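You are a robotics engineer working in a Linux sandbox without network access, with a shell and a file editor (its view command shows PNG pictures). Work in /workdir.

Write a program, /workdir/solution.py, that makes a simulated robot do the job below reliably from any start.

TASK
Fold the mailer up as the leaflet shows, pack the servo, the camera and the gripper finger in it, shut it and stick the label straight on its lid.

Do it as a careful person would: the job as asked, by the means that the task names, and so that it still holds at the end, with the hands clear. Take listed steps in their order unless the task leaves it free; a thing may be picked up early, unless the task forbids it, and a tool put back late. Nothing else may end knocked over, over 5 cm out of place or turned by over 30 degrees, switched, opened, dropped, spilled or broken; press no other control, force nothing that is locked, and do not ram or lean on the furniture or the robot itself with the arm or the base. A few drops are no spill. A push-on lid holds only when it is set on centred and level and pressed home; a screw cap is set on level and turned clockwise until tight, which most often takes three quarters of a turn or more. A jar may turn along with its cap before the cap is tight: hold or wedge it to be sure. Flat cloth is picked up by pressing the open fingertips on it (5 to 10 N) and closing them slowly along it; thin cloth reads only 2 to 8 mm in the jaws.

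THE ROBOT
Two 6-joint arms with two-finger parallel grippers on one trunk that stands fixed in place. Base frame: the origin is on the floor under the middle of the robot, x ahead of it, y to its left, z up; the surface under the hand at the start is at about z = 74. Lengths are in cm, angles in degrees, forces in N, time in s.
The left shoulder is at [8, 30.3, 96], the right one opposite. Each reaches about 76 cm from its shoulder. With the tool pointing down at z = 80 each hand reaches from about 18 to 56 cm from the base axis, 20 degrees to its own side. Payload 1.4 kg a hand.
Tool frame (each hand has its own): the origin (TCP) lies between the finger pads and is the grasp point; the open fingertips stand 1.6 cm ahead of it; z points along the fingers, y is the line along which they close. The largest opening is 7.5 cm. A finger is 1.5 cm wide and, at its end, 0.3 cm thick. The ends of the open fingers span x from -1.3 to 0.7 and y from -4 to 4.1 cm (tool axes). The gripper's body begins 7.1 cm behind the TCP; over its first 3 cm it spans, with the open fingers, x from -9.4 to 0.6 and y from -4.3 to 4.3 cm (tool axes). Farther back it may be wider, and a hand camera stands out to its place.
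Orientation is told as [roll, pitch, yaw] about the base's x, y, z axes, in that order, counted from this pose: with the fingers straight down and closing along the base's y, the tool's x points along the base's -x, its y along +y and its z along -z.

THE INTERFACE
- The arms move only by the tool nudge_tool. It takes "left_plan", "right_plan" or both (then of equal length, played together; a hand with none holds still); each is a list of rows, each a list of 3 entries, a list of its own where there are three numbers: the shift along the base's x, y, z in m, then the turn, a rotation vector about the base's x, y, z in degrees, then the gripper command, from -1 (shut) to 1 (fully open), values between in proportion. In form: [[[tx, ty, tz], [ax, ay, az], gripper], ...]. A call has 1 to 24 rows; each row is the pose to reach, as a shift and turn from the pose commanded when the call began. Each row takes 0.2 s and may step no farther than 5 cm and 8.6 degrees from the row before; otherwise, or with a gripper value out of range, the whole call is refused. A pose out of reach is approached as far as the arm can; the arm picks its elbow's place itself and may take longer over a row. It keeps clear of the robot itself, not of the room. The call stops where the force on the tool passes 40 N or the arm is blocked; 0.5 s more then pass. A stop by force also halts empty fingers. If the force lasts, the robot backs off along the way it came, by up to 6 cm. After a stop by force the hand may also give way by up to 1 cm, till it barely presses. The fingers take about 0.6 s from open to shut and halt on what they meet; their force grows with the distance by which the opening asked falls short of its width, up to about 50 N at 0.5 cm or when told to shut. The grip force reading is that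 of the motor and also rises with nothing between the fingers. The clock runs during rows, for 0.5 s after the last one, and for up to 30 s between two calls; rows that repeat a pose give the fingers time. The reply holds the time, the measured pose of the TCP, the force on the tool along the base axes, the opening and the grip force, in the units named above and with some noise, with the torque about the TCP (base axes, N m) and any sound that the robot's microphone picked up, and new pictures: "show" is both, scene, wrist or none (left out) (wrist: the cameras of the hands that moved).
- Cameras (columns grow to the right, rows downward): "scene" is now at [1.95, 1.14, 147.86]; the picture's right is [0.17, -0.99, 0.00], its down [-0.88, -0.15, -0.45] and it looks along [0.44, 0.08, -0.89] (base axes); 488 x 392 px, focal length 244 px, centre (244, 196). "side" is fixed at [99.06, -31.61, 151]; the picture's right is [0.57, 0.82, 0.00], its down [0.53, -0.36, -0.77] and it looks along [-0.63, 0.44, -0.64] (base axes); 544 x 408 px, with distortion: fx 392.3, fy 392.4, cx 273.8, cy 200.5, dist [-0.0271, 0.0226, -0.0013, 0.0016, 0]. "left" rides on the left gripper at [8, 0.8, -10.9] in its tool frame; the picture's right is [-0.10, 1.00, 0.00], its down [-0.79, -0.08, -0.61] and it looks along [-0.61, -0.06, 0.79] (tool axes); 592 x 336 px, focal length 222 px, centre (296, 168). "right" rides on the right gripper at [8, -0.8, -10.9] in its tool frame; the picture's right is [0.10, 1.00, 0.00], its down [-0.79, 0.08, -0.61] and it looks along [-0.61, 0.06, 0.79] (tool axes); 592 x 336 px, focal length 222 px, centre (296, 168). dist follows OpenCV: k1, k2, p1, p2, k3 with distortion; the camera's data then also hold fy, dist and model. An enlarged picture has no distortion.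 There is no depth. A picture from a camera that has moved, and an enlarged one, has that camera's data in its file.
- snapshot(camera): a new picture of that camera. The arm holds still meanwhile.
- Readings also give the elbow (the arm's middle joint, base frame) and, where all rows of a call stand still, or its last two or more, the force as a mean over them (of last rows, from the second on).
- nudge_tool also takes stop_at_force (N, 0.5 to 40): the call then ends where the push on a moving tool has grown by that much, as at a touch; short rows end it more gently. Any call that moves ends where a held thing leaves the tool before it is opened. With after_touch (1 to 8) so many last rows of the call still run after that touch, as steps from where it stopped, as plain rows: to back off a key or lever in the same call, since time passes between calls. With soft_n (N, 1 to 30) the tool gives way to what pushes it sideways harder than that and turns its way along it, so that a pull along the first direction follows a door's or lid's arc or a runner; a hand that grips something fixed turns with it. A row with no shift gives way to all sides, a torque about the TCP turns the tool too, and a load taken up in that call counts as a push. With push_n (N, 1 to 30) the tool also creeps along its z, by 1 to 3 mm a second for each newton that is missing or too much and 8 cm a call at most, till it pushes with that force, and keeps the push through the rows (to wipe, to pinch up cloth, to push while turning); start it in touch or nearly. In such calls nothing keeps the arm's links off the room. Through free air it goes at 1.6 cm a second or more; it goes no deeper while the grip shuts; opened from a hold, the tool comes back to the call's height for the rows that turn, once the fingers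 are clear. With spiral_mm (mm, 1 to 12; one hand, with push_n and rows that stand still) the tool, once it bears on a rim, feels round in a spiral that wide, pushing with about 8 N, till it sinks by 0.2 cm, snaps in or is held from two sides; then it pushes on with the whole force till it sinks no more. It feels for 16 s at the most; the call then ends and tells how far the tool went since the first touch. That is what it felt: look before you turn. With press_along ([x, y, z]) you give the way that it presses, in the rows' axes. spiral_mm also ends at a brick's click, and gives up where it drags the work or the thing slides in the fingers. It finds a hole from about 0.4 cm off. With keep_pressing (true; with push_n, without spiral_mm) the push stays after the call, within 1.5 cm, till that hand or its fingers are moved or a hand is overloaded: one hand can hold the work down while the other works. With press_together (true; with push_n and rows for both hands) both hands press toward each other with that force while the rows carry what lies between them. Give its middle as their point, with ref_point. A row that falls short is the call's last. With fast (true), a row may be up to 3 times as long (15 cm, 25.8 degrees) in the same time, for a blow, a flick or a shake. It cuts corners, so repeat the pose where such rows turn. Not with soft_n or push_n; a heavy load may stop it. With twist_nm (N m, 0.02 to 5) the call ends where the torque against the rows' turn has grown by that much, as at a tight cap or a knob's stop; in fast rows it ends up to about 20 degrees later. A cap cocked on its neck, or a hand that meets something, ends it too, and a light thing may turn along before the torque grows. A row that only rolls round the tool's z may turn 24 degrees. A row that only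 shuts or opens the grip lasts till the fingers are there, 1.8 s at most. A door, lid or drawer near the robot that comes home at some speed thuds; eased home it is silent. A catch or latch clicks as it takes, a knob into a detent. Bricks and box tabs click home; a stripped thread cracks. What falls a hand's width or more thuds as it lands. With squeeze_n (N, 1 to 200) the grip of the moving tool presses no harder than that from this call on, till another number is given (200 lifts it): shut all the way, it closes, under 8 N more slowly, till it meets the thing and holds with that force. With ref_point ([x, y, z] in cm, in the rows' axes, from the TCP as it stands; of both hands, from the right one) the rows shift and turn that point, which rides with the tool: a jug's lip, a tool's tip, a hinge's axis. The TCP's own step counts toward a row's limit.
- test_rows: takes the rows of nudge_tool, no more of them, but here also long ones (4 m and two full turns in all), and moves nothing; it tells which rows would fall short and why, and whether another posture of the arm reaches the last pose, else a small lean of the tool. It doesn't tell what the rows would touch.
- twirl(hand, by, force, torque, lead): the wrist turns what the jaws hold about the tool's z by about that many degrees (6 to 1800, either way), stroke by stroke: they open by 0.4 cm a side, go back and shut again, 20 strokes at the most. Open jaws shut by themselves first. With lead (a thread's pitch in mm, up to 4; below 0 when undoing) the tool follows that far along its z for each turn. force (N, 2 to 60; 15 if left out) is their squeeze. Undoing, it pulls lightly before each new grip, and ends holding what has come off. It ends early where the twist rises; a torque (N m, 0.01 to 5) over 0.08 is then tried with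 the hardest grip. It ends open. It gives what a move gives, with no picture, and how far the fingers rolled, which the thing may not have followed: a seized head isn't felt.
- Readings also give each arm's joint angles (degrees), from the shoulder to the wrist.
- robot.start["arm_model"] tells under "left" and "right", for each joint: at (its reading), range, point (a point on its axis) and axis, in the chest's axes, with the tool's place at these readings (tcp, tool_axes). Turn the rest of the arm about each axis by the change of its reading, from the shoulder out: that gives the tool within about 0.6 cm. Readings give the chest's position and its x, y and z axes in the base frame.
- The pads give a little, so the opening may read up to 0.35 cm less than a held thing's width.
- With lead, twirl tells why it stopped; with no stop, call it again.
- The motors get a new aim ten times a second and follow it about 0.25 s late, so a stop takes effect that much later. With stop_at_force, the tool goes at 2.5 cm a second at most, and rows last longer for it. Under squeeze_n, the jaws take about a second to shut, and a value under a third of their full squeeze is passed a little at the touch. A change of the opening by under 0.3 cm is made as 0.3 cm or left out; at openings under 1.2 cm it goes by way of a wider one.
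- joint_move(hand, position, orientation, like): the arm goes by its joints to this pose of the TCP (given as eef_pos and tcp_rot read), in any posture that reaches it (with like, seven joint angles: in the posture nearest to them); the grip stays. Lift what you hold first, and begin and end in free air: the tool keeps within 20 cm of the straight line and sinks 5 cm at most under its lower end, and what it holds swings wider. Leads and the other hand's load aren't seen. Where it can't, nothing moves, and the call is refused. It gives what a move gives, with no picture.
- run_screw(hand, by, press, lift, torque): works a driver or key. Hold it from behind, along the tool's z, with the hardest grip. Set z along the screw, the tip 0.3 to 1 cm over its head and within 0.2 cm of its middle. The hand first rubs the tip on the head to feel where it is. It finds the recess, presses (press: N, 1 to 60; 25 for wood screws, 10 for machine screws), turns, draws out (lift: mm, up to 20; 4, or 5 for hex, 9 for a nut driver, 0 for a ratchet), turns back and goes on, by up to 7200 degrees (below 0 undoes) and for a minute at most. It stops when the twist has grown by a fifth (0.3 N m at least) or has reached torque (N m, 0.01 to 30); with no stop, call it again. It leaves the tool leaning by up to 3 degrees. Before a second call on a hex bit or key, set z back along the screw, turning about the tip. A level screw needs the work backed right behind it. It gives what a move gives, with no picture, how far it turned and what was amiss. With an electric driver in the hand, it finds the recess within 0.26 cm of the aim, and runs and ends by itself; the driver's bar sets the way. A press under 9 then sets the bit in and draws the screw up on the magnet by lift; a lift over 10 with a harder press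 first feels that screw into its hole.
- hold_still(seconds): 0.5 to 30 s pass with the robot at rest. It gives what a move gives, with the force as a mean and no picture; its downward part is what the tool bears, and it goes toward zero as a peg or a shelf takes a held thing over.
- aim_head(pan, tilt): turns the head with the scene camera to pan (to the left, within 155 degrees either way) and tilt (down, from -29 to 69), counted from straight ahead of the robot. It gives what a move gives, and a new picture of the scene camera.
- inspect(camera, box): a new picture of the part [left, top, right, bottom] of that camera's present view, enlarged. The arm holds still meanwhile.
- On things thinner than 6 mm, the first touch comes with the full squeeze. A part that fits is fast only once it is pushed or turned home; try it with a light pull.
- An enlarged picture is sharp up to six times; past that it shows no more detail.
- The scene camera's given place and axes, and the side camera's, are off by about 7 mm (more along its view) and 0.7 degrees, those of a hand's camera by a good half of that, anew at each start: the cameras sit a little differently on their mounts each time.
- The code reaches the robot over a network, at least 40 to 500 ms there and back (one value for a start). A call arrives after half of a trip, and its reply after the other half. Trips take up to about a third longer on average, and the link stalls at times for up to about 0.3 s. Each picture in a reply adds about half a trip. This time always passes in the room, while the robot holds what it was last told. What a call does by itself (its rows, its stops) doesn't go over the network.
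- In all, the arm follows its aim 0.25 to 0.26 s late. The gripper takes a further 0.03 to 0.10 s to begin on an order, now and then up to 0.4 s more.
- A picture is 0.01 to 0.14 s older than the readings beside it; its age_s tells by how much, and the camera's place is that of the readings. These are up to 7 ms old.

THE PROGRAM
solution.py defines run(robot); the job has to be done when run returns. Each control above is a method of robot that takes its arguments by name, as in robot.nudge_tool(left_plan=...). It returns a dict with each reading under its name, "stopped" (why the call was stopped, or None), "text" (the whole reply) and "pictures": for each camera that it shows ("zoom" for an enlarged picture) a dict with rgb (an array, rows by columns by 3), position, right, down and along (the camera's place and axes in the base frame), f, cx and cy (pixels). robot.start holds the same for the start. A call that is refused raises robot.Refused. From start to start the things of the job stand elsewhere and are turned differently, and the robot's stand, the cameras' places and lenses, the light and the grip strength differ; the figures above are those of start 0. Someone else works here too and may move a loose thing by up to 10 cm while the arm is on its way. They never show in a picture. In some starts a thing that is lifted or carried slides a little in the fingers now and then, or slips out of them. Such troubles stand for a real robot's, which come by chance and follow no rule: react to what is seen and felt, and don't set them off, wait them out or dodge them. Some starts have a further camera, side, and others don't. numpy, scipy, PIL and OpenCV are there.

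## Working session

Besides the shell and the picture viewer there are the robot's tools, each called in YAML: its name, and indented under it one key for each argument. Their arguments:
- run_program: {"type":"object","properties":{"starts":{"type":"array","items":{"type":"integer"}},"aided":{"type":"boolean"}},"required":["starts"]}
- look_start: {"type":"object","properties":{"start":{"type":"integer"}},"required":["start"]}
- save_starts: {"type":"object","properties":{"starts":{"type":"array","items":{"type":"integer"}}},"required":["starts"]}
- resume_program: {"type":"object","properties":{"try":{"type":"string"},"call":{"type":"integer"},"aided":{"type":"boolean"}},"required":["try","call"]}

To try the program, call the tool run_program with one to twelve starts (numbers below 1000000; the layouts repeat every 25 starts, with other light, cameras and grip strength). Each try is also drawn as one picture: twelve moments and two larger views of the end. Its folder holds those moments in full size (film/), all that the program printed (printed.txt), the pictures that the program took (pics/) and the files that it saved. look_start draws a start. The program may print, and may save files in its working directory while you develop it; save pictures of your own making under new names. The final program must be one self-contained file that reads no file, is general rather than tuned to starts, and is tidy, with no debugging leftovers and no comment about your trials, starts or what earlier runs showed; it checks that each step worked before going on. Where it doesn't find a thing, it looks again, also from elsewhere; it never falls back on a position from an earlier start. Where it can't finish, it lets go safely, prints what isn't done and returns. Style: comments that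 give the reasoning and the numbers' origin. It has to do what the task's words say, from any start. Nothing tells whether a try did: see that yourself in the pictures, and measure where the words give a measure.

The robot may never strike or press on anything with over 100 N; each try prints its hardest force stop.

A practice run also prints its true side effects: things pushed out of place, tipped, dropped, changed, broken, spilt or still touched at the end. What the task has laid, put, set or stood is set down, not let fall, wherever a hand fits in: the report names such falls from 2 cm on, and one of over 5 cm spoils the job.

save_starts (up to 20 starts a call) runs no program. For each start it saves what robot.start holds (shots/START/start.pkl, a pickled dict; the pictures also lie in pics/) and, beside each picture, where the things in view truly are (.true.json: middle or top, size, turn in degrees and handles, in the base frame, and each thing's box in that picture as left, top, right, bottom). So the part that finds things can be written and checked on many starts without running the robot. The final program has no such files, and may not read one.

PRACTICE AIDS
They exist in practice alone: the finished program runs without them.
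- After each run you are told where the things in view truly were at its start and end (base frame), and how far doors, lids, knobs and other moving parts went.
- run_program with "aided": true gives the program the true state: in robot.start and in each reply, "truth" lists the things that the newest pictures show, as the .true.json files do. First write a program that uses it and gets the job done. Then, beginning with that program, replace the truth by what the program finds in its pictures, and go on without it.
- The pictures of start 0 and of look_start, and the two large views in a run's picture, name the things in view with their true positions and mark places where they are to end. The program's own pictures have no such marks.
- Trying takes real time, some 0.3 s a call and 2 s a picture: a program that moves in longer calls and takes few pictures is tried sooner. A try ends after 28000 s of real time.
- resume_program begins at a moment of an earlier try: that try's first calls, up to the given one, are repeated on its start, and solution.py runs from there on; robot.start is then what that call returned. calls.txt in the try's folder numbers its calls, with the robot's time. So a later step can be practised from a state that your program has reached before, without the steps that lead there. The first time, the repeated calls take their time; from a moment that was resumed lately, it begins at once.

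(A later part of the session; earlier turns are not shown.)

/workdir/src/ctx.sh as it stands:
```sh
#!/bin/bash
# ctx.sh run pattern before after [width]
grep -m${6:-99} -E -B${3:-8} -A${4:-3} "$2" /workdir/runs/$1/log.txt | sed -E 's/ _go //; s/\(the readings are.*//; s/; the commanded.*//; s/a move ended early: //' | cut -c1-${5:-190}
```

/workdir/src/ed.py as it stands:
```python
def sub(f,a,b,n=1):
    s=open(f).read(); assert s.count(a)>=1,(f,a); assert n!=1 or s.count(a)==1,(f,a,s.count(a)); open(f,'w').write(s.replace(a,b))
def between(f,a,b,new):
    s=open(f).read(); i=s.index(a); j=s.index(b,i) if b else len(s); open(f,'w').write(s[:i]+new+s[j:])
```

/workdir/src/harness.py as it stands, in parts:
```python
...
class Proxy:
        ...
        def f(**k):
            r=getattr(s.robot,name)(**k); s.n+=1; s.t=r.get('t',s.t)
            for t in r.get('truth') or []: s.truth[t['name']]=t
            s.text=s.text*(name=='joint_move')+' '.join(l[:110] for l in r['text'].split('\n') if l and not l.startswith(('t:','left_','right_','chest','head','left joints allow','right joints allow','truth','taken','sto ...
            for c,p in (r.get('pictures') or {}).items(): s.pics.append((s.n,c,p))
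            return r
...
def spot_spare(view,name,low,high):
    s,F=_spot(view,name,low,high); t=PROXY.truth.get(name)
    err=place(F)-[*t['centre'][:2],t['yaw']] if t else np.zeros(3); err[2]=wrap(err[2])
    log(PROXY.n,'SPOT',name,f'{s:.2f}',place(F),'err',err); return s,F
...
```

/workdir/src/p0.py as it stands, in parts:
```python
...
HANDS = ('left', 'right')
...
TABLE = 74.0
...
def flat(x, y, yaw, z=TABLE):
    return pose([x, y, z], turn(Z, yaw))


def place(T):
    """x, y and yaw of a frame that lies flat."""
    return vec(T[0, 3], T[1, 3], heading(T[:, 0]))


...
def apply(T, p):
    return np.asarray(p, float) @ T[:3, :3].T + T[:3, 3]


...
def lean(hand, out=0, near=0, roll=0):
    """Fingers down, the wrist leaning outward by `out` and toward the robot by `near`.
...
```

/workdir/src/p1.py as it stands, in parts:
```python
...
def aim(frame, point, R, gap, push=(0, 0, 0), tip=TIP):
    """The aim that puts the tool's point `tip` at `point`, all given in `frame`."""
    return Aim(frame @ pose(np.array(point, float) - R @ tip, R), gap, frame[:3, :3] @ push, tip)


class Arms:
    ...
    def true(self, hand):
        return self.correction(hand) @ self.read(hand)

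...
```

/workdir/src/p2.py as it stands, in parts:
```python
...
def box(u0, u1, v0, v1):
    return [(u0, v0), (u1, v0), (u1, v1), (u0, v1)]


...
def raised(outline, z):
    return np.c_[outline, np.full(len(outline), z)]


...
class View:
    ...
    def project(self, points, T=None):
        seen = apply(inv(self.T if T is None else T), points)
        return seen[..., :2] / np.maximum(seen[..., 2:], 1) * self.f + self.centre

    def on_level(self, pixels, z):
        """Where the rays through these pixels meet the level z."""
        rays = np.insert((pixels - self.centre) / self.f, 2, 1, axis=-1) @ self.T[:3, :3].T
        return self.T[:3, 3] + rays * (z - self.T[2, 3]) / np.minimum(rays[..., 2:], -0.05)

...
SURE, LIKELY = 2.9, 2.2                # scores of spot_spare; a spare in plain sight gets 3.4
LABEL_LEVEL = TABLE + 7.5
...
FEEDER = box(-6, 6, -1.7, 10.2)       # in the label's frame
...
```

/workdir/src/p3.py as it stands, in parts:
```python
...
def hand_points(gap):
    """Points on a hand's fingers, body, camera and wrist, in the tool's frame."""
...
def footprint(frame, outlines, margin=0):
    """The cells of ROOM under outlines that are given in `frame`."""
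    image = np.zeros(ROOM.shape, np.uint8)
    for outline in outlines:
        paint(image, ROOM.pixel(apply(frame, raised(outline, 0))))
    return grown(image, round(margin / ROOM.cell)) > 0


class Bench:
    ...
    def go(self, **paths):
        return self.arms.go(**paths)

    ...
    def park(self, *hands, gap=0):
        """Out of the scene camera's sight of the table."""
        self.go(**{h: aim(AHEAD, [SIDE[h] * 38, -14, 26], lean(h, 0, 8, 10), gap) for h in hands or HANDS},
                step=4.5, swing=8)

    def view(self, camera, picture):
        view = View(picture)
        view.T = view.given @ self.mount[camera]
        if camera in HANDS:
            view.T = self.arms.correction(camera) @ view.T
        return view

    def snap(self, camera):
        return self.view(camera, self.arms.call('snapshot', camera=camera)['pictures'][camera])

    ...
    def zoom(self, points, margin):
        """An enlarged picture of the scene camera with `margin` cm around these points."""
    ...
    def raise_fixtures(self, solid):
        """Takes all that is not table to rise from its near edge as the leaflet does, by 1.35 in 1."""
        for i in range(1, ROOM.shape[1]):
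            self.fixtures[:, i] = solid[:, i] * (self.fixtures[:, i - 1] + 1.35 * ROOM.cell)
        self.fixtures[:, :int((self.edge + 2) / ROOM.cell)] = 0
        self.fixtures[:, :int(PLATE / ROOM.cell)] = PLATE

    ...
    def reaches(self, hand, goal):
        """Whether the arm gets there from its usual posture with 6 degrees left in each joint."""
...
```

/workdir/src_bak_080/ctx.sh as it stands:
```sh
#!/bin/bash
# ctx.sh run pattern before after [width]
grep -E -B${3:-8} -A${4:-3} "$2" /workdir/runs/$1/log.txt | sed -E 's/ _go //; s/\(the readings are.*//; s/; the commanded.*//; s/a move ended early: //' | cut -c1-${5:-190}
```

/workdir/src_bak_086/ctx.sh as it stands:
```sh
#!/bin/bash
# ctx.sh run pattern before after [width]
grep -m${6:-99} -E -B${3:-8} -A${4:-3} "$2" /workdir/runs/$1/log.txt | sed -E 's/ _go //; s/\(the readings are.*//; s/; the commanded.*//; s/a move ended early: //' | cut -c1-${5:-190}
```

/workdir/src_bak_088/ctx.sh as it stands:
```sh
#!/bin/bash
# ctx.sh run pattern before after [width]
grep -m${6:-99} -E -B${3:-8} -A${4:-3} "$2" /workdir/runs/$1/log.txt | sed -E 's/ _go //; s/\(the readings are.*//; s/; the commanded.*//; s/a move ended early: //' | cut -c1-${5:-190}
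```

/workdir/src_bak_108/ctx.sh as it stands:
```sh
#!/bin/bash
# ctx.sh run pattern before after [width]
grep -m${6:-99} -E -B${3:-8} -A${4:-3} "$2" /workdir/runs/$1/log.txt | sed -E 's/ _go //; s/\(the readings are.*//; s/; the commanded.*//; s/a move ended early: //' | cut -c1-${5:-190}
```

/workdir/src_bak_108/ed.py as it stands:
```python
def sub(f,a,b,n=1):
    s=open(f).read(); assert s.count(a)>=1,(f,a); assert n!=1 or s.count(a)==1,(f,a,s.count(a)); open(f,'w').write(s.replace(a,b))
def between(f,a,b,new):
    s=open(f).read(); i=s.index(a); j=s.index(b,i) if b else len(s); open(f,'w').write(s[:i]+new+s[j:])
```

```bash
cd /workdir/src; python3 - <<'EOF'
from ed import *
between('p3.py',"        found = []\n        for low, high in areas:","        score, frame = max(found","""        found = []
        for low, high in areas:
            corners = raised(box(low[0], high[0], low[1], high[1]), TABLE)
            found.append(spot_spare(self.zoom(corners, 0), name, low, high))
            if found[-1][0] > SURE:
                break
        guess = place(max(found, key=lambda f: f[0])[1])
        # Up to x = 44 the hand stays clear of the leaflet.
        for x, y in ((np.clip(guess[0] - 3, 22, 44), guess[1]), (34, 42), (34, 15), (30, -5)):
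            if max(score for score, _ in found) > SURE:
                break
            aims = (aim(flat(x, y, -90), [0, 0, 16], lean('left', 0, near), 7.5) for near in (0, 10, 20))
            above = next((goal for goal in aims if self.reaches('left', goal)), None)
            if above:
                self.go(left=above, step=4.5, swing=8, hold=1)
                found.append(spot_spare(self.snap('left'), name, (14, y - 25), (68, y + 25)))
                self.park('left')
""")
between('p3.py',"        feeder = np.vstack([apply(self.label","        self.raise_fixtures(cv2","""        feeder = np.vstack([apply(self.label, raised(FEEDER, z)) for z in (0, TABLE - LABEL_LEVEL)])
        for points in [feeder] + [apply(self.arms.true(h), hand_points(0)) for h in HANDS]:
            hidden = view.on_level(view.project(points), TABLE)[:, :2].astype(np.float32)
            other &= ~footprint(np.eye(4), [cv2.convexHull(hidden)[:, 0]], 2.5)
""")
EOF
./ctx.sh 108_start175 "FAILED" 6 3; ./ctx.sh 108_start190 "FAILED" 6 3; ./ctx.sh 108_start192 "FAILED" 8 12;  ./ctx.sh 108_start197 "=== 3,0" 0 28
```

```text
180   l[-9.2,3.2,5.4] e[0.2,1.0,1.3] F[-1,-2,10] g0.24 a[3,0,0]  MAI(39.0,9.4,0.2,-87) B=77 
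181   l[-9.4,3.0,5.2] e[0.1,0.8,1.1] F[1,1,13] g0.24 a[3,0,0]  
182 LOOK [ 39.    9.5 -87. ] err [-0.   0.1  0. ] n 180 moved {'B': 77}
183   l[-10,2.2,5.0] e[0.1,1.1,1.8] F[0,-1,22] g0.24 a[4,-1,1]  B=83 F=78 
184 LOOK [ 39.    9.5 -86.7] err [-0.   0.1  0.3] n 173  {'B': 82}
187   l[-9.8,4.3,5.3] e[0,0,0] F[-1,1,1] g0.20  MAI(39.7,9.2,0.5,-84,t2) Lbe=87 F=76 stopped in row 2 (left hand): the force on the tool passed its limit at 40 N 
FAILED Stopped('stopped in row 2 (left hand): the force on the tool passed its limit at 40 N 
188   l[-9.9,4.1,5.2] e[-0.1,-0.2,-0.1] F[1,0,4] g1.40  MAI(39.1,9.1,0.1,-84) B=31 
189   r[18.1,-4.5,13.9] e[0,0,0] F[1,2,0] g4.72  
190   l[-10,-0.5,7.1] e[-0.1,-0.1,0.1] F[0,0,-3] g1.40  
83   l[-17.1,-0.1,5.0] e[0.3,-0.1,0.5] F[-4,-2,2] g3.04 r[4.0,-0.3,0.3] e[0,-0.3,0] F[4,0,11] g00  Li=68 Lt=18 Lo=6 
84   l[-25.0,-0.2,4.9] e[0,-0.2,-0.1] F[0,0,-1] g3.00 r[4.1,-0.3,0.3] e[0.1,-0.3,0] F[2,0,11] g00  Li=32 Lt=6 Lo=1 
85   l[-25.0,-0.2,10.1] e[0,-0.2,0.1] F[0,1,-1] g3.00 r[3.8,-0.1,10] e[-0.2,-0.1,0] F[-1,0,-1] g00  
86   l[-4.1,-0.4,1.5] e[-0.1,-0.4,0] F[-1,0,1] g00 r[25.5,-0.2,1.3] e[0.1,-0.2,-0.2] F[1,-1,1] g3.00  
87   l[-4.4,-0.7,0.3] e[-0.4,-0.7,0] F[-2,0,17] g00  
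90   l[-4.2,-0.9,0.6] e[0,0,0] F[-1,0,1] g00 r[22.5,0.1,0.6] e[0,0,0] F[-1,0,1] g3.00  stopped in row 14 (left hand): the force on the tool passed its limit at 40 N 
FAILED Stopped('stopped in row 14 (left hand): the force on the tool passed its limit at 40 N 
91   l[-3.8,-0.9,0.9] e[0.5,0,0.3] F[0,1,2] g1.19  
92   r[22.2,0.1,0.8] e[-0.3,0,0.1] F[0,2,5] g4.19  
93   l[-6.7,-0.9,4.8] e[0,-0.2,-0.1] F[0,0,0] g1.19  
=== 4,1 raising the front wall call 127 t 247 21:25:48
128   l[-2.5,3.0,1.6] e[0,0,0.1] F[-1,0,0] g00 r[2.5,-14.1,1.4] e[0.1,-0.1,-0.1] F[0,-1,1] g00  
129   l[-3.1,2.7,0.2] e[-0.6,-0.3,-0.1] F[-2,0,19] g00 r[2.6,-14.0,0.1] e[0.2,-0.3,0.1] F[0,-1,5] g00  
130   l[-3.1,2.4,0.1] e[-0.6,-0.6,-0.2] F[-3,3,21] g00 r[2.3,-9.9,3.9] e[-0.1,0.5,0.1] F[-1,-3,-3] g00  F=58 
131   l[-3.1,2.5,0.1] e[-0.6,-0.5,-0.2] F[-1,3,18] g00 r[4.0,-1.8,3.8] e[-0.5,-0.2,0.3] F[0,-6,9] g00  MAI(40.0,-5.3,0.1,-86) Lfe=-16 F=142 Rfe=-16 
132   l[-3.0,2.7,0.2] e[-0.5,-0.3,-0.1] F[-2,0,20] g00 r[2.6,-9.1,4.8] e[0.1,-0.2,-0.2] F[1,-1,1] g00  Lfe=-3 F=75 Rfe=-3 
133   l[-2.5,2.9,10.1] e[0,-0.1,0.1] F[0,0,-1] g00 r[9.0,-10,11.9] e[0,0,-0.1] F[-1,0,0] g00  
134 LOOK [ 39.9  -5.3 -86.6] err [-0.1  0.  -0.6] n 200  {'F': 47}
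FAILED Failed('the front stands at only 47 degrees')
135   l[-2.5,2.9,10.4] e[0.1,0.1,0.3] F[0,0,0] g1.20  
136   r[8.9,-10.3,11.9] e[0.1,-0.1,-0.1] F[1,0,0] g1.20  
137   l[-4.9,2.3,14.5] e[0.2,-0.2,0.1] F[1,2,-1] g1.20  
138   l[-5.0,2.2,20.5] e[0.1,-0.2,0] F[-1,-1,-1] g1.20  
139   r[10.8,-10.6,16.6] e[0.2,0,0] F[-1,0,-1] g1.20  
140   r[10.6,-10.5,22.7] e[0.1,0.1,0.1] F[1,-1,-1] g1.20  
141   l[-44.4,-12.7,25.9] e[-0.4,-0.4,-0.1] F[1,0,1] g00 r[31.9,-16.7,25.8] e[0.1,0.1,-0.2] F[-1,0,-2] g00  
=== 4,0 raising the front wall call 141 t 273 21:26:37
142   l[-2.5,2.9,10.1] e[0,-0.1,0.1] F[-2,-1,-1] g00 r[2.6,-13.4,12.0] e[0.2,0.1,0] F[3,-1,0] g3.00  
143 LOOK [ 39.9  -5.3 -86.6] err [-0.1  0.  -0.6] n 133  {'F': 66}
=== 4,1 raising the front wall call 143 t 277 21:26:44
144   l[-2.4,3.0,9.7] e[0.1,0,-0.3] F[0,0,0] g00 r[9.1,-10,12.0] e[0.1,0,0] F[-1,1,-1] g00  
=== 3,0 bending the inner walls call 102 t 179 21:22:18
103   l[-25.3,-0.3,2.8] e[0.1,-0.3,-0.2] F[0,-1,1] g3.01 r[25.3,-0.2,2.8] e[-0.1,-0.2,-0.2] F[0,0,0] g3.01  
104 LOOK [ 41.6   9.8 -86.9] err [-0.1  0.   0.1] n 249  {'Li': 0, 'Ri': 0}
105   l[-23.8,0.3,0.2] e[-0.2,0.3,0.2] F[-8,1,3] g3.07 r[23.2,0.3,0.2] e[-0.4,0.3,0.2] F[8,-1,4] g3.07  
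106   l[-23.6,0,0.3] e[-0.1,0,0.1] F[-8,1,2] g3.07 r[23.4,0.1,0.4] e[-0.1,0.1,0.2] F[8,-1,5] g3.07  
107   l[-22.9,0.4,3.0] e[0.2,0.4,0.4] F[-7,2,0] g3.07 r[22.7,0.5,3.0] e[-0.3,0.5,0.4] F[7,0,0] g3.07  Li=14 Lt=14 Rt=13 Ri=13 
108   l[-22.8,-0.1,2.8] e[0.3,-0.1,0.1] F[-7,-2,2] g3.07 r[22.4,1.6,3.9] e[-0.7,1.6,1.2] F[7,2,2] g3.04 a[3,2,0]  MAI(42.2,9.9,0.1,-88) Rt=16 Ri=20 
109   l[-20.6,-0.3,4.7] e[1.3,-0.3,0] F[-2,-1,-1] g3.01 r[20.2,0.4,5.3] e[-1.6,0.4,0.5] F[2,0,0] g3.01 a[1,3,1]  MAI(41.7,7.9,0.1,-89) Li=9 Lt=10 Lo=12 Ro=13 Rt=19 Ri=40 
110   l[-25.5,-0.1,4.1] e[-0.1,-0.1,0.1] F[1,-2,0] g3.01 r[25.4,-0.1,4.0] e[0,-0.1,0] F[0,-2,0] g3.01  MAI(41.6,9.4,0.2,-90) Li=1 Lt=1 Lo=1 Ro=-0 Rt=6 Ri=18 
111 LOOK [ 41.5   9.5 -89.4] err [-0.1  0.1  0.6] n 251  {'Li': 3, 'Ri': 25}
112   l[-25.4,-0.1,1.4] e[0,-0.1,-0.1] F[0,-1,0] g3.01 r[3.9,-0.2,1.3] e[-0.1,-0.2,-0.2] F[0,-1,1] g00  
113   r[4.2,-0.4,0.1] e[0.2,-0.4,-0.1] F[0,0,17] g00  
114   l[-23.5,0.3,0.2] e[0.1,0.3,0.2] F[-9,2,2] g3.07 r[4.0,-0.5,0.2] e[0,-0.5,0] F[6,-1,17] g00  
115   l[-23.4,0.3,0.3] e[0.1,0.3,0.1] F[-8,2,2] g3.07 r[4.0,-0.5,0.2] e[0,-0.5,0] F[5,1,18] g00  
116   l[-22.6,0.3,3.1] e[0.5,0.3,0.4] F[-7,0,-1] g3.04 r[4.0,-0.5,0.3] e[0,-0.5,0] F[6,0,16] g00  Li=14 Lt=14 
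117   l[-21.0,0.4,5.2] e[0.8,0.4,0.4] F[-4,1,0] g3.01 r[4.1,-0.5,0.2] e[0.1,-0.5,-0.1] F[4,-1,15] g00  Lt=30 Lo=6 
118   l[-25.5,-0.1,4.0] e[-0.1,-0.1,0] F[1,-3,0] g3.01 r[4.2,-0.6,0.1] e[0.2,-0.6,-0.1] F[1,-1,16] g00  Li=3 Lt=11 Lo=0 
119   l[-17.3,-0.3,4.7] e[0.1,-0.3,0.2] F[-3,0,0] g3.01 r[4.1,-0.5,0.2] e[0.1,-0.5,-0.1] F[3,-1,15] g00  Li=14 Lt=59 Lo=8 
120   l[-25.1,0,5.1] e[-0.1,0,0.1] F[1,0,0] g3.01 r[4.2,-0.5,0.2] e[0.2,-0.5,-0.1] F[1,0,15] g00  Li=4 Lt=27 Lo=1 
121   l[-25.1,0,10] e[-0.1,0,0] F[0,0,-1] g3.01 r[3.8,-0.3,9.9] e[-0.2,-0.3,-0.1] F[1,-1,-1] g00  
122   l[-3.9,-0.2,1.4] e[0.1,-0.2,-0.1] F[0,1,1] g00 r[25.5,-0.1,1.3] e[0.1,-0.1,-0.2] F[0,0,0] g3.01  Rt=4 Ri=14 
123   l[-4.1,-0.5,0.3] e[-0.1,-0.5,0] F[-1,0,11] g00  
124   l[-4.0,-0.5,0.3] e[0,-0.5,0] F[-2,0,11] g00 r[17.6,0.2,4.8] e[0.2,0.2,0.3] F[5,-1,1] g3.04  Ro=7 Rt=20 Ri=51 
125   l[-4.1,-0.5,0.3] e[-0.1,-0.5,0] F[-2,-2,10] g00 r[25.0,0,4.8] e[0,0,-0.2] F[0,3,0] g3.01  Ro=1 Rt=8 Ri=23 
126   l[-3.8,-0.1,10] e[0.2,-0.1,0] F[0,0,-1] g00 r[25.0,0.1,10] e[0,0.1,0] F[1,2,-1] g3.01  
127 LOOK [ 41.5   9.5 -89.2] err [-0.   0.1 -0.2] n 221  {'Li': 34, 'Ri': 31}
=== 4,0 raising the front wall call 127 t 248 21:24:56
128   l[-2.6,3.0,10] e[-0.1,0,0] F[0,0,0] g00 r[2.3,-13.6,12.0] e[-0.1,-0.1,0] F[3,-1,0] g3.01  
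129 LOOK [ 41.5   9.5 -89.2] err [-0.   0.1 -0.2] n 139  {'F': 0}
```

```bash
cd /workdir/src; ./ctx.sh 108_start175 "=== 9,0" 0 19 200 1; echo; ./ctx.sh 108_start190 "=== 3,0" 0 17 200 1; cat /tmp/st.py; for r in 161 165 166 160 163 164 152 155 158 167 171 172; do f=../runs/088_start$r/log.txt; [ -f $f ] && (echo -n "$r: "; sed -n '/=== 3,0/,/=== 4,0/p' $f | grep -oE "[LR][it]=[-0-9]+" | tac | awk -F= '!s[$1]++' | sort | tr '\n' ' '; echo); done
```

```text
=== 9,0 folding the right side call 166 t 388 21:31:21
167   l[-19.2,-2.9,14.1] e[-0.2,0.1,0.1] F[0,3,0] g3.52 r[19.1,-2.9,14.0] e[0.1,0.1,0] F[-1,0,0] g3.52  
168 LOOK [ 38.2  10.2 -89.5] err [-0.1  0.   0.5] n 274  {'B': 0}
169   l[-19.2,-3.0,14.1] e[-0.2,0,0.1] F[1,1,-1] g3.52 r[19.1,-3.0,14.0] e[0.1,0,0] F[-1,1,0] g3.52  
170   r[9.4,8.1,8.6] e[0,-0.3,0] F[3,-2,0] g3.52  
171 LOOK [ 38.2  10.2 -89.5] err [-0.1  0.   0.5] n 205  
172   r[9.3,10.2,3.9] e[-0.2,-0.1,0] F[-1,1,-1] g3.52  
173   r[9.3,10.2,3.9] e[-0.2,-0.1,-0.1] F[0,0,0] g0.20  Rbe=90 
174   r[9.8,6.1,4.9] e[0.4,-0.6,-0.8] F[-2,3,1] g0.20  MAI(36.3,9.9,0.1,-89) B=25 
175   l[-9.6,5.8,10.8] e[-0.1,-0.1,0.1] F[-1,-2,0] g3.52  
176   l[-9.5,6.7,5.8] e[-0.1,0,0] F[-1,-1,0] g3.52  
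177   l[-9.4,6.7,5.8] e[0,0,0] F[1,0,1] g0.24  Lbe=90 
178   l[-9.4,6.6,5.7] e[0,-0.1,0] F[1,1,5] g0.24 r[9.8,6.2,5.1] e[0.3,-0.5,-0.7] F[0,0,-2] g3.00  
179   r[19.0,-2.8,14.0] e[0,0.2,0] F[-1,1,-1] g3.52  
180   l[-9.2,3.2,5.4] e[0.2,1.0,1.3] F[-1,-2,10] g0.24 a[3,0,0]  MAI(39.0,9.4,0.2,-87) B=77 
181   l[-9.4,3.0,5.2] e[0.1,0.8,1.1] F[1,1,13] g0.24 a[3,0,0]  
182 LOOK [ 39.    9.5 -87. ] err [-0.   0.1  0. ] n 180 moved {'B': 77}
183   l[-10,2.2,5.0] e[0.1,1.1,1.8] F[0,-1,22] g0.24 a[4,-1,1]  B=83 F=78 
184 LOOK [ 39.    9.5 -86.7] err [-0.   0.1  0.3] n 173  {'B': 82}
187   l[-9.8,4.3,5.3] e[0,0,0] F[-1,1,1] g0.20  MAI(39.7,9.2,0.5,-84,t2) Lbe=87 F=76 stopped in row 2 (left hand): the force on the tool passed its limit at 40 N 

=== 3,0 bending the inner walls call 71 t 121 21:21:37
72   l[-25.3,-0.1,2.9] e[0.1,-0.1,-0.1] F[1,-1,0] g3.00 r[25.3,-0.2,3.0] e[-0.1,-0.2,0] F[-1,0,1] g3.00  
73 LOOK [ 40.3  -3.  -95.3] err [-0.1 -0.  -0.3] n 253  {'Li': 0, 'Ri': 0}
74   l[-23.8,0.5,0.1] e[-0.2,0.5,0.1] F[-8,-1,4] g3.04 r[23.5,0.4,0.2] e[-0.1,0.4,0.2] F[8,0,5] g3.04  
75   l[-23.7,0,0.3] e[-0.2,0,0.1] F[-7,1,3] g3.04 r[23.6,0.2,0.4] e[0.1,0.2,0.2] F[7,2,3] g3.04  
76   l[-23.0,0.4,3.0] e[0,0.4,0.3] F[-7,-1,0] g3.04 r[22.8,0.5,3.1] e[-0.3,0.5,0.4] F[9,0,1] g3.07  Ri=14 Rt=14 Li=14 Lt=14 
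77   l[-22.2,1.6,3.9] e[0.9,1.6,1.2] F[-5,2,2] g3.04 a[4,-2,-1] r[23.1,0.3,3.0] e[0,0.3,0.3] F[9,-3,3] g3.07  MAI(40.7,-2.1,0.1,-92) Li=21 
78   l[-20.3,0.6,5.3] e[1.6,0.6,0.5] F[-3,1,-1] g3.00 a[1,-4,-2] r[20.8,-0.2,4.9] e[-1.1,-0.2,0.2] F[3,0,0] g3.04  MAI(40.2,-0.1,0.1,-92) Ri=11 Ro=11 Li=42 Lt=17 Lo=12 
79   l[-25.4,0,4.0] e[0,0,0] F[0,-3,0] g3.00 r[25.3,-0.2,4.0] e[-0.1,-0.2,0] F[0,-3,0] g3.00  MAI(39.9,-1.2,0.2,-91) Ri=2 Rt=2 Ro=1 Li=19 Lt=5 Lo=-0 
80 LOOK [ 39.8  -1.2 -91. ] err [-0.1  0.   0. ] n 250 moved {'Li': 24, 'Ri': 5}
81   l[-25.4,0,1.2] e[0,0,-0.3] F[0,-1,0] g3.00 r[4.0,0,1.4] e[0,0,-0.1] F[0,0,1] g00  Li=16 
82   r[4.1,-0.3,0.3] e[0.1,-0.3,0] F[2,-1,12] g00  
83   l[-17.1,-0.1,5.0] e[0.3,-0.1,0.5] F[-4,-2,2] g3.04 r[4.0,-0.3,0.3] e[0,-0.3,0] F[4,0,11] g00  Li=68 Lt=18 Lo=6 
84   l[-25.0,-0.2,4.9] e[0,-0.2,-0.1] F[0,0,-1] g3.00 r[4.1,-0.3,0.3] e[0.1,-0.3,0] F[2,0,11] g00  Li=32 Lt=6 Lo=1 
85   l[-25.0,-0.2,10.1] e[0,-0.2,0.1] F[0,1,-1] g3.00 r[3.8,-0.1,10] e[-0.2,-0.1,0] F[-1,0,-1] g00  
86   l[-4.1,-0.4,1.5] e[-0.1,-0.4,0] F[-1,0,1] g00 r[25.5,-0.2,1.3] e[0.1,-0.2,-0.2] F[1,-1,1] g3.00  
87   l[-4.4,-0.7,0.3] e[-0.4,-0.7,0] F[-2,0,17] g00  
90   l[-4.2,-0.9,0.6] e[0,0,0] F[-1,0,1] g00 r[22.5,0.1,0.6] e[0,0,0] F[-1,0,1] g3.00  stopped in row 14 (left hand): the force on the tool passed its limit at 40 N 
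import re,sys,glob
# state of true angles at chosen markers
for d in sorted(glob.glob('runs/'+sys.argv[1]+'*')):
    st={}; out=[]; last=''
    for l in open(d+'/log.txt'):
        if l.startswith('==='):
            k=l.split()[1]
            if k in sys.argv[2].split():
                out.append(k+':'+' '.join(f'{n}={st.get(n,0)}' for n in sys.argv[3].split())+' '+last)
        for n,v in re.findall(r' (\w+)=(-?\d+)',l): st[n]=v
        m=re.search(r' l\[[^]]*\] (e\[[^]]*\] F\[[^]]*\])',l)
        if m: last=m.group(1)
    print(d[-3:],' | '.join(out))
161: Li=37 Lt=1 Ri=36 Rt=1 
165: Li=36 Lt=1 Ri=32 Rt=1 
166: Li=38 Lt=1 Ri=50 Rt=1 
160: Li=34 Lt=1 Ri=35 Rt=1 
163: Li=40 Lt=1 Ri=51 Rt=1 
164: Li=38 Lt=1 Ri=51 Rt=1 
152: Li=32 Lt=1 Ri=37 Rt=1 
155: Li=40 Lt=1 Ri=54 Rt=1 
158: Li=36 Lt=1 Ri=52 Rt=1 
167: Li=39 Lt=1 Ri=55 Rt=1 
171: Li=52 Lt=1 Ri=41 Rt=1 
172: Li=40 Lt=1 Ri=53 Rt=1 
```

```bash
cd /workdir/src; sed -n '/def side_of_finger/,/def front_edge/p' ../src_bak_088/p5.py | head -90; grep -c . /dev/null; for r in ../runs/08[068]_*; do echo -n "$(basename $r): "; sed -n '/=== 3,0/,/=== 4,0/p' $r/log.txt | grep -E "LOOK|FAILED" | grep -oE "\{.*\}|FAILED.{0,60}" | tr '\n' ' '; echo; done; for r in ../runs/108_*; do echo -n "$(basename $r): "; sed -n '/=== 3,0/,/=== 4,0/p' $r/log.txt | grep -E "LOOK|FAILED" | grep -oE "\{.*\}|FAILED.{0,60}" | tr '\n' ' '; echo; done
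```

```text
    def side_of_finger(self, hand, u, v, z, push=(0, 0), gap=2, out=8):
        """The inner finger's tip at u to this hand's side, pushing (inward, upward)."""
        s = SIDE[hand]
        near = self.stretch(hand, 14, v, 42)
        R = lean(hand, out, near)
        return self.at([s * u, v, z + 0.6 * sin(near)], R, gap, [-s * push[0], 0, push[1]],
                       vec(0, s * np.sign(R[0, 1]) * gap / 2, 1.6))

    def bend_inner_walls(self):
        """Squeezes the blank between its two ends, so that friction lifts them, and bends them to 40 degrees.

        No finger gets under flat card. While both ends are held the blank is set on its place.
        """
        def edge(h, u, z, push=(0, 0)):
            return self.side_of_finger(h, u, 0, z, push)

        def arc(angle):
            across = min(3.5, angle / 8)
            push = 11 * cos(angle) + across * sin(angle), -11 * sin(angle) + across * cos(angle)
            return 17 + 6.6 * cos(angle), 6.8 * sin(angle), push

        def lift(move):
            move([(25.4, 1.2)])
            move([(25.4, 0, (0, -2.5))], step=0.4)
            move([(23.9, 0, (2, -2.5)), (23.6, 0, (11, -2))], step=0.5, ramp=1.5)
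            move(map(arc, range(3, 22, 3)), step=0.5)
            if move is squeeze:
                self.M = self.work
                move([arc(21)], step=1, swing=2)
            move(map(arc, (24, 27, 30, 34, 38, 42, 46, 50)), step=0.5)
            move([(22.3, 4.6, (2, 0)), (25.4, 4)], step=1)

        def alone(waypoints, **how):
            self.against(hand, [edge(hand, *w) for w in waypoints], self.holder(other, 4, 0, push=press), **how)

        squeeze = partial(self.both, edge)
        loose = each('inner', (0, 60))
        self.approach(lambda: {h: [edge(h, 25.4, 12), edge(h, 25.4, 3)] for h in HANDS}, loose, step=4.5)
        if max(self.folds[name] for name in loose) < 8:
            lift(squeeze)
            self.folds.update(each('inner', 22))
            self.look(loose)
        # Squeezed in a row, one wall bends more than the other: so each is finished while the blank is held.
        for hand, other in OTHER.items():
            name = f'{hand} inner'
            press = 20 if self.folds[name] < 9 else 9
            self.go(**{hand: [edge(hand, 25.4, 10), edge(hand, 25.4, 10), edge(hand, 25.4, 1.5)],
                       other: [edge(other, 22, 11), self.holder(other, 4, 0, 9), self.holder(other, 4, 0, 1.5)]}, step=4.5)
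            self.go(**{other: [self.holder(other, 4, 0, push=2), self.holder(other, 4, 0, push=press)]}, step=0.6, ramp=3)
            if self.folds[name] < 9:
                lift(alone)
            alone([(25.4, 0.4), (23.6, 0.5, (1.5, 0)), (22.6, 2.4, (2.5, 0.5)), (20.6, 3.8, (3, 0.5)),
                   (18.6, 4.4, (3, 0)), (17.4, 4.5, (3, 0))], step=1, hold=1)
            alone([(20.5, 4.4, (1.5, 0)), (23, 4), (25, 5)], step=1.5)
            self.folds[name] = 40
            self.go(**{hand: edge(hand, 25, 10), other: [self.holder(other, 4, 0), self.holder(other, 4, 0, 10)]}, ramp=5)
        self.look(loose)
        self.check_bent(26, *loose)

    def raise_front_wall(self):
        """The left hand presses the floor down; the right one lifts the front wall and bends it far over."""
        def holder(z=CARD, push=0):
            return self.holder('left', 2.5 + 0.25 * far, 3, z, push)

        def edge(v, z, push=(0, 0), gap=2):
            R = lean('right', 0, 7, 90)
            return self.at([2.2, v, z], R, gap, [0, *push], vec(0, -np.sign(R[1, 1]) * gap / 2, 1.6))

        def arc(angle):
            return edge(-6.15 - 6.65 * cos(angle), 6.8 * sin(angle),
                        (np.interp(angle, [0, 15, 25], [14, 14, 11]), np.interp(angle, [0, 10, 20], [-1, 0.5, 1])))

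        def behind(angle, push):
            normal = vec(0, sin(angle), cos(angle))
            point = vec(np.interp(angle, [60, 110], [2.2, 4.5]), -6.15 - 5.6 * cos(angle), 0.14 + 5.6 * sin(angle))
            R = lean('right', np.interp(angle, [60, 110], [0, 25]), np.interp(angle, [60, 150], [7, 3]), 90)
            return self.at(point - 0.45 * normal, R, 0, push * normal)

        def against(path, **how):
            self.against('right', path, holder(push=20), **how)

        loose, far = {'front': (0, 90)}, max(0, self.M[0, 3] - 40)
        self.approach(lambda: dict(left=[holder(10)], right=[edge(-13, 12)]), loose)
        if self.folds['front'] < 60:
            self.go(left=holder(1.5), right=[edge(-14.2, 8), edge(-14.2, 1.2)])
            self.go(left=[holder(push=2), holder(push=20)], right=edge(-14.2, 0, (0, -2.5)), step=0.5, ramp=3)
            if self.folds['front'] < 15:
                against([edge(-13, 0, (2, -2.5)), edge(-12.8, 0, (14, -2))], step=0.5, ramp=1.5)
                against([arc(a) for a in range(3, 25, 3)], step=0.5)
                against([edge(-12.8, 2.2, (1, 0)), edge(-14.2, 2)], step=1, ramp=3)
0
080_start0: {'Li': 0, 'Ri': 1} {'Li': 36, 'Ri': 35} 
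080_start16: {'Li': 0, 'Ri': 0} {'Li': 7, 'Ri': 62} FAILED Failed('the left inner stands at only 7 degrees') {'Li': 7, 'Ri': 62} {'Li': 19, 'Ri': 74} FAILED Failed('the left inner stands at only 19 degrees') 
080_start4: {'Li': -1, 'Ri': -1} {'Li': 32, 'Ri': 35} 
086_start9: 
088_start152: {'Li': 0, 'Ri': 0} {'Li': 16, 'Ri': 21} {'Li': 33, 'Ri': 39} 
088_start155: {'Li': 0, 'Ri': 0} {'Li': 19, 'Ri': 20} {'Li': 42, 'Ri': 56} 
088_start158: {'Li': 0, 'Ri': 0} {'Li': 20, 'Ri': 24} {'Li': 37, 'Ri': 54} 
088_start160: {'Li': 0, 'Ri': 0} {'Li': 21, 'Ri': 15} {'Li': 36, 'Ri': 37} 
088_start161: {'Li': 0, 'Ri': 0} {'Li': 19, 'Ri': 21} {'Li': 39, 'Ri': 39} 
088_start163: {'Li': 0, 'Ri': 0} {'Li': 17, 'Ri': 31} {'Li': 42, 'Ri': 53} 
088_start164: {'Li': 0, 'Ri': 0} {'Li': 17, 'Ri': 29} {'Li': 39, 'Ri': 53} 
088_start165: {'Li': 0, 'Ri': 0} {'Li': 19, 'Ri': 18} {'Li': 38, 'Ri': 34} 
088_start166: {'Li': 0, 'Ri': 0} {'Li': 17, 'Ri': 38} {'Li': 40, 'Ri': 53} 
088_start167: {'Li': 0, 'Ri': 0} {'Li': 12, 'Ri': 39} {'Li': 41, 'Ri': 57} 
088_start171: {'Li': 0, 'Ri': 0} {'Li': 25, 'Ri': 20} {'Li': 53, 'Ri': 42} 
088_start172: {'Li': 0, 'Ri': 0} {'Li': 17, 'Ri': 30} {'Li': 42, 'Ri': 54} 
108_start175: {'Li': 0, 'Ri': 0} {'Li': 4, 'Ri': 41} {'Li': 27, 'Ri': 41} 
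108_start177: {'Li': 0, 'Ri': 0} {'Li': 3, 'Ri': 40} {'Li': 37, 'Ri': 43} 
108_start180: {'Li': 0, 'Ri': 0} {'Li': 16, 'Ri': 18} {'Li': 42, 'Ri': 35} 
108_start183: {'Li': 0, 'Ri': 0} {'Li': 16, 'Ri': 18} {'Li': 39, 'Ri': 39} 
108_start186: 
108_start190: {'Li': 0, 'Ri': 0} {'Li': 24, 'Ri': 5} FAILED Stopped('a move ended early: stopped in row 14 (left hand): {'Li': 32, 'Ri': 3} {'Li': 41, 'Ri': 38} 
108_start191: {'Li': 0, 'Ri': 0} {'Li': 3, 'Ri': 33} {'Li': 32, 'Ri': 35} 
108_start192: {'Li': 0, 'Ri': 0} {'Li': 5, 'Ri': 19} {'Li': 36, 'Ri': 41} 
108_start193: {'Li': 0, 'Ri': 0} {'Li': 25, 'Ri': 5} {'Li': 28, 'Ri': 34} 
108_start194: {'Li': 0, 'Ri': 0} {'Li': 3, 'Ri': 19} {'Li': 37, 'Ri': 36} 
108_start197: {'Li': 0, 'Ri': 0} {'Li': 3, 'Ri': 25} {'Li': 34, 'Ri': 31} 
108_start198: sed: can't read ../runs/086_start9/log.txt: No such file or directory
```

```bash
cd /workdir/src; ./ctx.sh 088_start163 "=== 3,0" 0 24 200 1;  ./ctx.sh 108_start183 "=== 3,0" 0 12 200 1; sed -n '86,92p' ../runs/108_start190/calls.txt | cut -c1-200
```

```text
=== 3,0 bending the inner walls call 89 t 158 18:45:48
90   l[-25.3,-0.2,3.0] e[0.1,-0.2,0] F[1,0,1] g1.99 r[25.3,-0.2,2.9] e[-0.1,-0.2,-0.1] F[1,-1,1] g1.99  
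91 LOOK [ 39.8   0.1 -88.3] err [-0.1 -0.1 -0.3] n 252  {'Li': 0, 'Ri': 0}
92   l[-25.3,-0.2,1.3] e[0.1,-0.2,0.1] F[-1,0,0] g1.99 r[25.3,-0.1,1.1] e[-0.1,-0.1,-0.1] F[0,-1,2] g1.99  
93   l[-25.4,-0.2,0.1] e[0,-0.2,0.1] F[0,-1,4] g1.99 r[25.4,-0.1,0.1] e[0,-0.1,0.1] F[1,-2,4] g1.99  
94   l[-23.3,0.1,0.1] e[0.3,0.1,0.1] F[-12,-2,2] g2.08 r[23.7,0,0.1] e[0.1,0,0.1] F[13,-1,3] g2.10  MAI(40.1,-0.2,0.2,-88) 
95   l[-23.0,0.1,2.6] e[0.2,0.1,0.2] F[-10,0,2] g2.08 r[23.2,0.1,2.7] e[0,0.1,0.3] F[13,-1,1] g2.10  Li=11 Lt=10 Rt=10 Ri=11 
96   l[-22.7,-0.2,2.8] e[0.4,-0.2,0.3] F[-9,-3,4] g2.08 r[23.3,0.4,2.8] e[0.2,0.4,0.3] F[12,1,2] g2.10  MAI(40.2,0.6,0.2,-89) 
97   l[-20.7,-0.1,5.4] e[0.5,-0.1,0.2] F[-10,-1,7] g2.06 r[20.6,0.3,5.9] e[-0.7,0.3,0.7] F[7,0,9] g2.06  Li=42 Rt=6 Ri=56 
98   l[-25.3,-0.2,3.9] e[0.1,-0.2,-0.1] F[0,0,0] g1.99 r[25.3,-0.2,3.9] e[-0.1,-0.2,-0.1] F[0,0,0] g1.99  Li=18 Lt=0 Rt=1 Ri=30 
99 LOOK [ 40.1   0.5 -89.4] err [-0.1 -0.1 -0.4] n 249  {'Li': 17, 'Ri': 31}
100   l[-25.1,-0.2,1.5] e[0.3,-0.2,0] F[0,0,0] g1.99 r[3.8,-0.3,1.5] e[-0.2,-0.3,0] F[-1,0,1] g00  Li=15 
101   r[4.1,-0.7,0.3] e[0.1,-0.7,0] F[1,-1,11] g00  
102   l[-17.0,0,5.0] e[0.4,0,0.5] F[-3,-1,1] g2.01 r[4.0,-0.8,0.3] e[0,-0.8,0] F[3,-2,10] g00  Li=83 Lt=12 
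103   l[-25.0,-0.5,4.8] e[0,-0.5,-0.2] F[1,1,-2] g1.99 r[4.0,-0.8,0.3] e[0,-0.8,0] F[1,-1,11] g00  Li=40 Lt=1 
104   l[-24.9,0,10.1] e[0.1,0,0.1] F[1,0,-1] g1.99 r[3.9,-0.5,10.1] e[-0.1,-0.5,0.1] F[0,-1,-1] g00  
105   l[-4.0,-0.4,1.5] e[0,-0.4,0] F[0,1,1] g00 r[25.7,-0.3,1.4] e[0.3,-0.3,-0.1] F[0,1,1] g1.99  
106   l[-4.3,-0.6,0.3] e[-0.3,-0.6,0] F[-2,-3,11] g00  
107   l[-4.1,-0.7,0.3] e[-0.1,-0.7,0] F[-3,0,11] g00 r[17.0,0,4.8] e[-0.4,0,0.3] F[3,-2,0] g1.98  Ro=12 Rt=11 Ri=103 
108   l[-4.2,-0.7,0.3] e[-0.2,-0.7,0] F[0,0,11] g00 r[25.1,-0.4,4.8] e[0.1,-0.4,-0.2] F[0,1,-1] g1.99  Ro=1 Rt=1 Ri=51 
109   l[-3.9,-0.1,10] e[0.1,-0.1,0] F[0,2,-1] g00 r[25.0,-0.1,10.1] e[0,-0.1,0.1] F[0,0,-1] g1.99  
110 LOOK [ 40.1   0.5 -89.4] err [-0.1 -0.1 -0.4] n 213  {'Li': 42, 'Ri': 53}
=== 4,0 raising the front wall call 110 t 213 18:47:34
111   l[-2.4,3.0,10.1] e[0.1,0,0.1] F[-1,-1,0] g00 r[2.2,-13.2,11.9] e[0,-0.2,-0.1] F[3,-1,0] g1.99  
112 LOOK [ 40.1   0.5 -89.4] err [-0.1 -0.1 -0.4] n 154  {'F': 0}
=== 3,0 bending the inner walls call 91 t 162 21:22:36
92   l[-25.4,-0.2,3.0] e[0,-0.2,0] F[0,1,1] g3.00 r[25.3,0,2.9] e[-0.1,0,-0.1] F[-1,1,1] g3.00  
93 LOOK [ 39.8  -6.6 -88.2] err [-0.2 -0.1 -0.2] n 242  {'Li': 0, 'Ri': 0}
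94   l[-23.2,0.3,0] e[0.4,0.3,0] F[-8,-3,3] g3.06 r[24.2,0.1,0.3] e[0.6,0.1,0.3] F[9,0,3] g3.06  MAI(40.1,-7.0,0.1,-88) 
95   l[-23.2,-0.1,0.2] e[0.3,-0.1,-0.1] F[-7,1,2] g3.03 r[24.1,0.1,0.4] e[0.6,0.1,0.2] F[9,1,4] g3.06  
96   l[-22.6,0.2,2.9] e[0.4,0.2,0.3] F[-7,0,1] g3.06 r[23.2,0.4,3.1] e[0.2,0.4,0.5] F[7,0,2] g3.06  Rt=14 Ri=14 Li=14 Lt=14 
97   l[-22.3,0.4,3.3] e[0.7,0.4,0.6] F[-7,-1,2] g3.06 r[23.3,0.7,3.3] e[0.2,0.7,0.7] F[10,1,2] g3.06  MAI(40.6,-4.5,0.1,-89) 
98   l[-20.5,0.5,5.3] e[1.4,0.5,0.6] F[-2,-1,-2] g3.03 a[1,-3,-1] r[20.7,0.4,5.1] e[-1.1,0.4,0.4] F[3,1,0] g3.03  Ri=40 Ro=9 Lo=7 Li=25 Lt=17 
99   l[-25.5,-0.2,4.0] e[-0.1,-0.2,0] F[0,-3,1] g3.00 r[25.3,-0.2,4.0] e[-0.1,-0.2,0] F[-1,-3,0] g3.00  MAI(40.0,-4.3,0.2,-89) Rt=1 Ri=17 Ro=-0 Lo=1 Li=10 Lt=5 
100 LOOK [ 39.9  -4.4 -89.6] err [-0.1 -0.1 -0.6] n 241  {'Li': 16, 'Ri': 18}
101   l[-25.3,-0.3,1.5] e[0.1,-0.3,0] F[-1,2,0] g3.00 r[4.1,-0.3,1.4] e[0.1,-0.3,-0.1] F[0,-2,1] g00  
102   r[4.3,-0.9,0.2] e[0.3,-0.9,-0.1] F[2,-1,12] g00  
103   l[-17.2,0,4.8] e[0.2,0,0.3] F[-3,-1,1] g3.03 r[4.2,-0.9,0.3] e[0.2,-0.9,0] F[4,0,11] g00  Lo=4 Li=67 Lt=20 
86 165.7 s nudge_tool
87 168.0 s nudge_tool
88 171.4 s nudge_tool
89 172.2 s joint_move
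90 173.1 s joint_move
91 174.2 s nudge_tool
92 175.4 s nudge_tool
```

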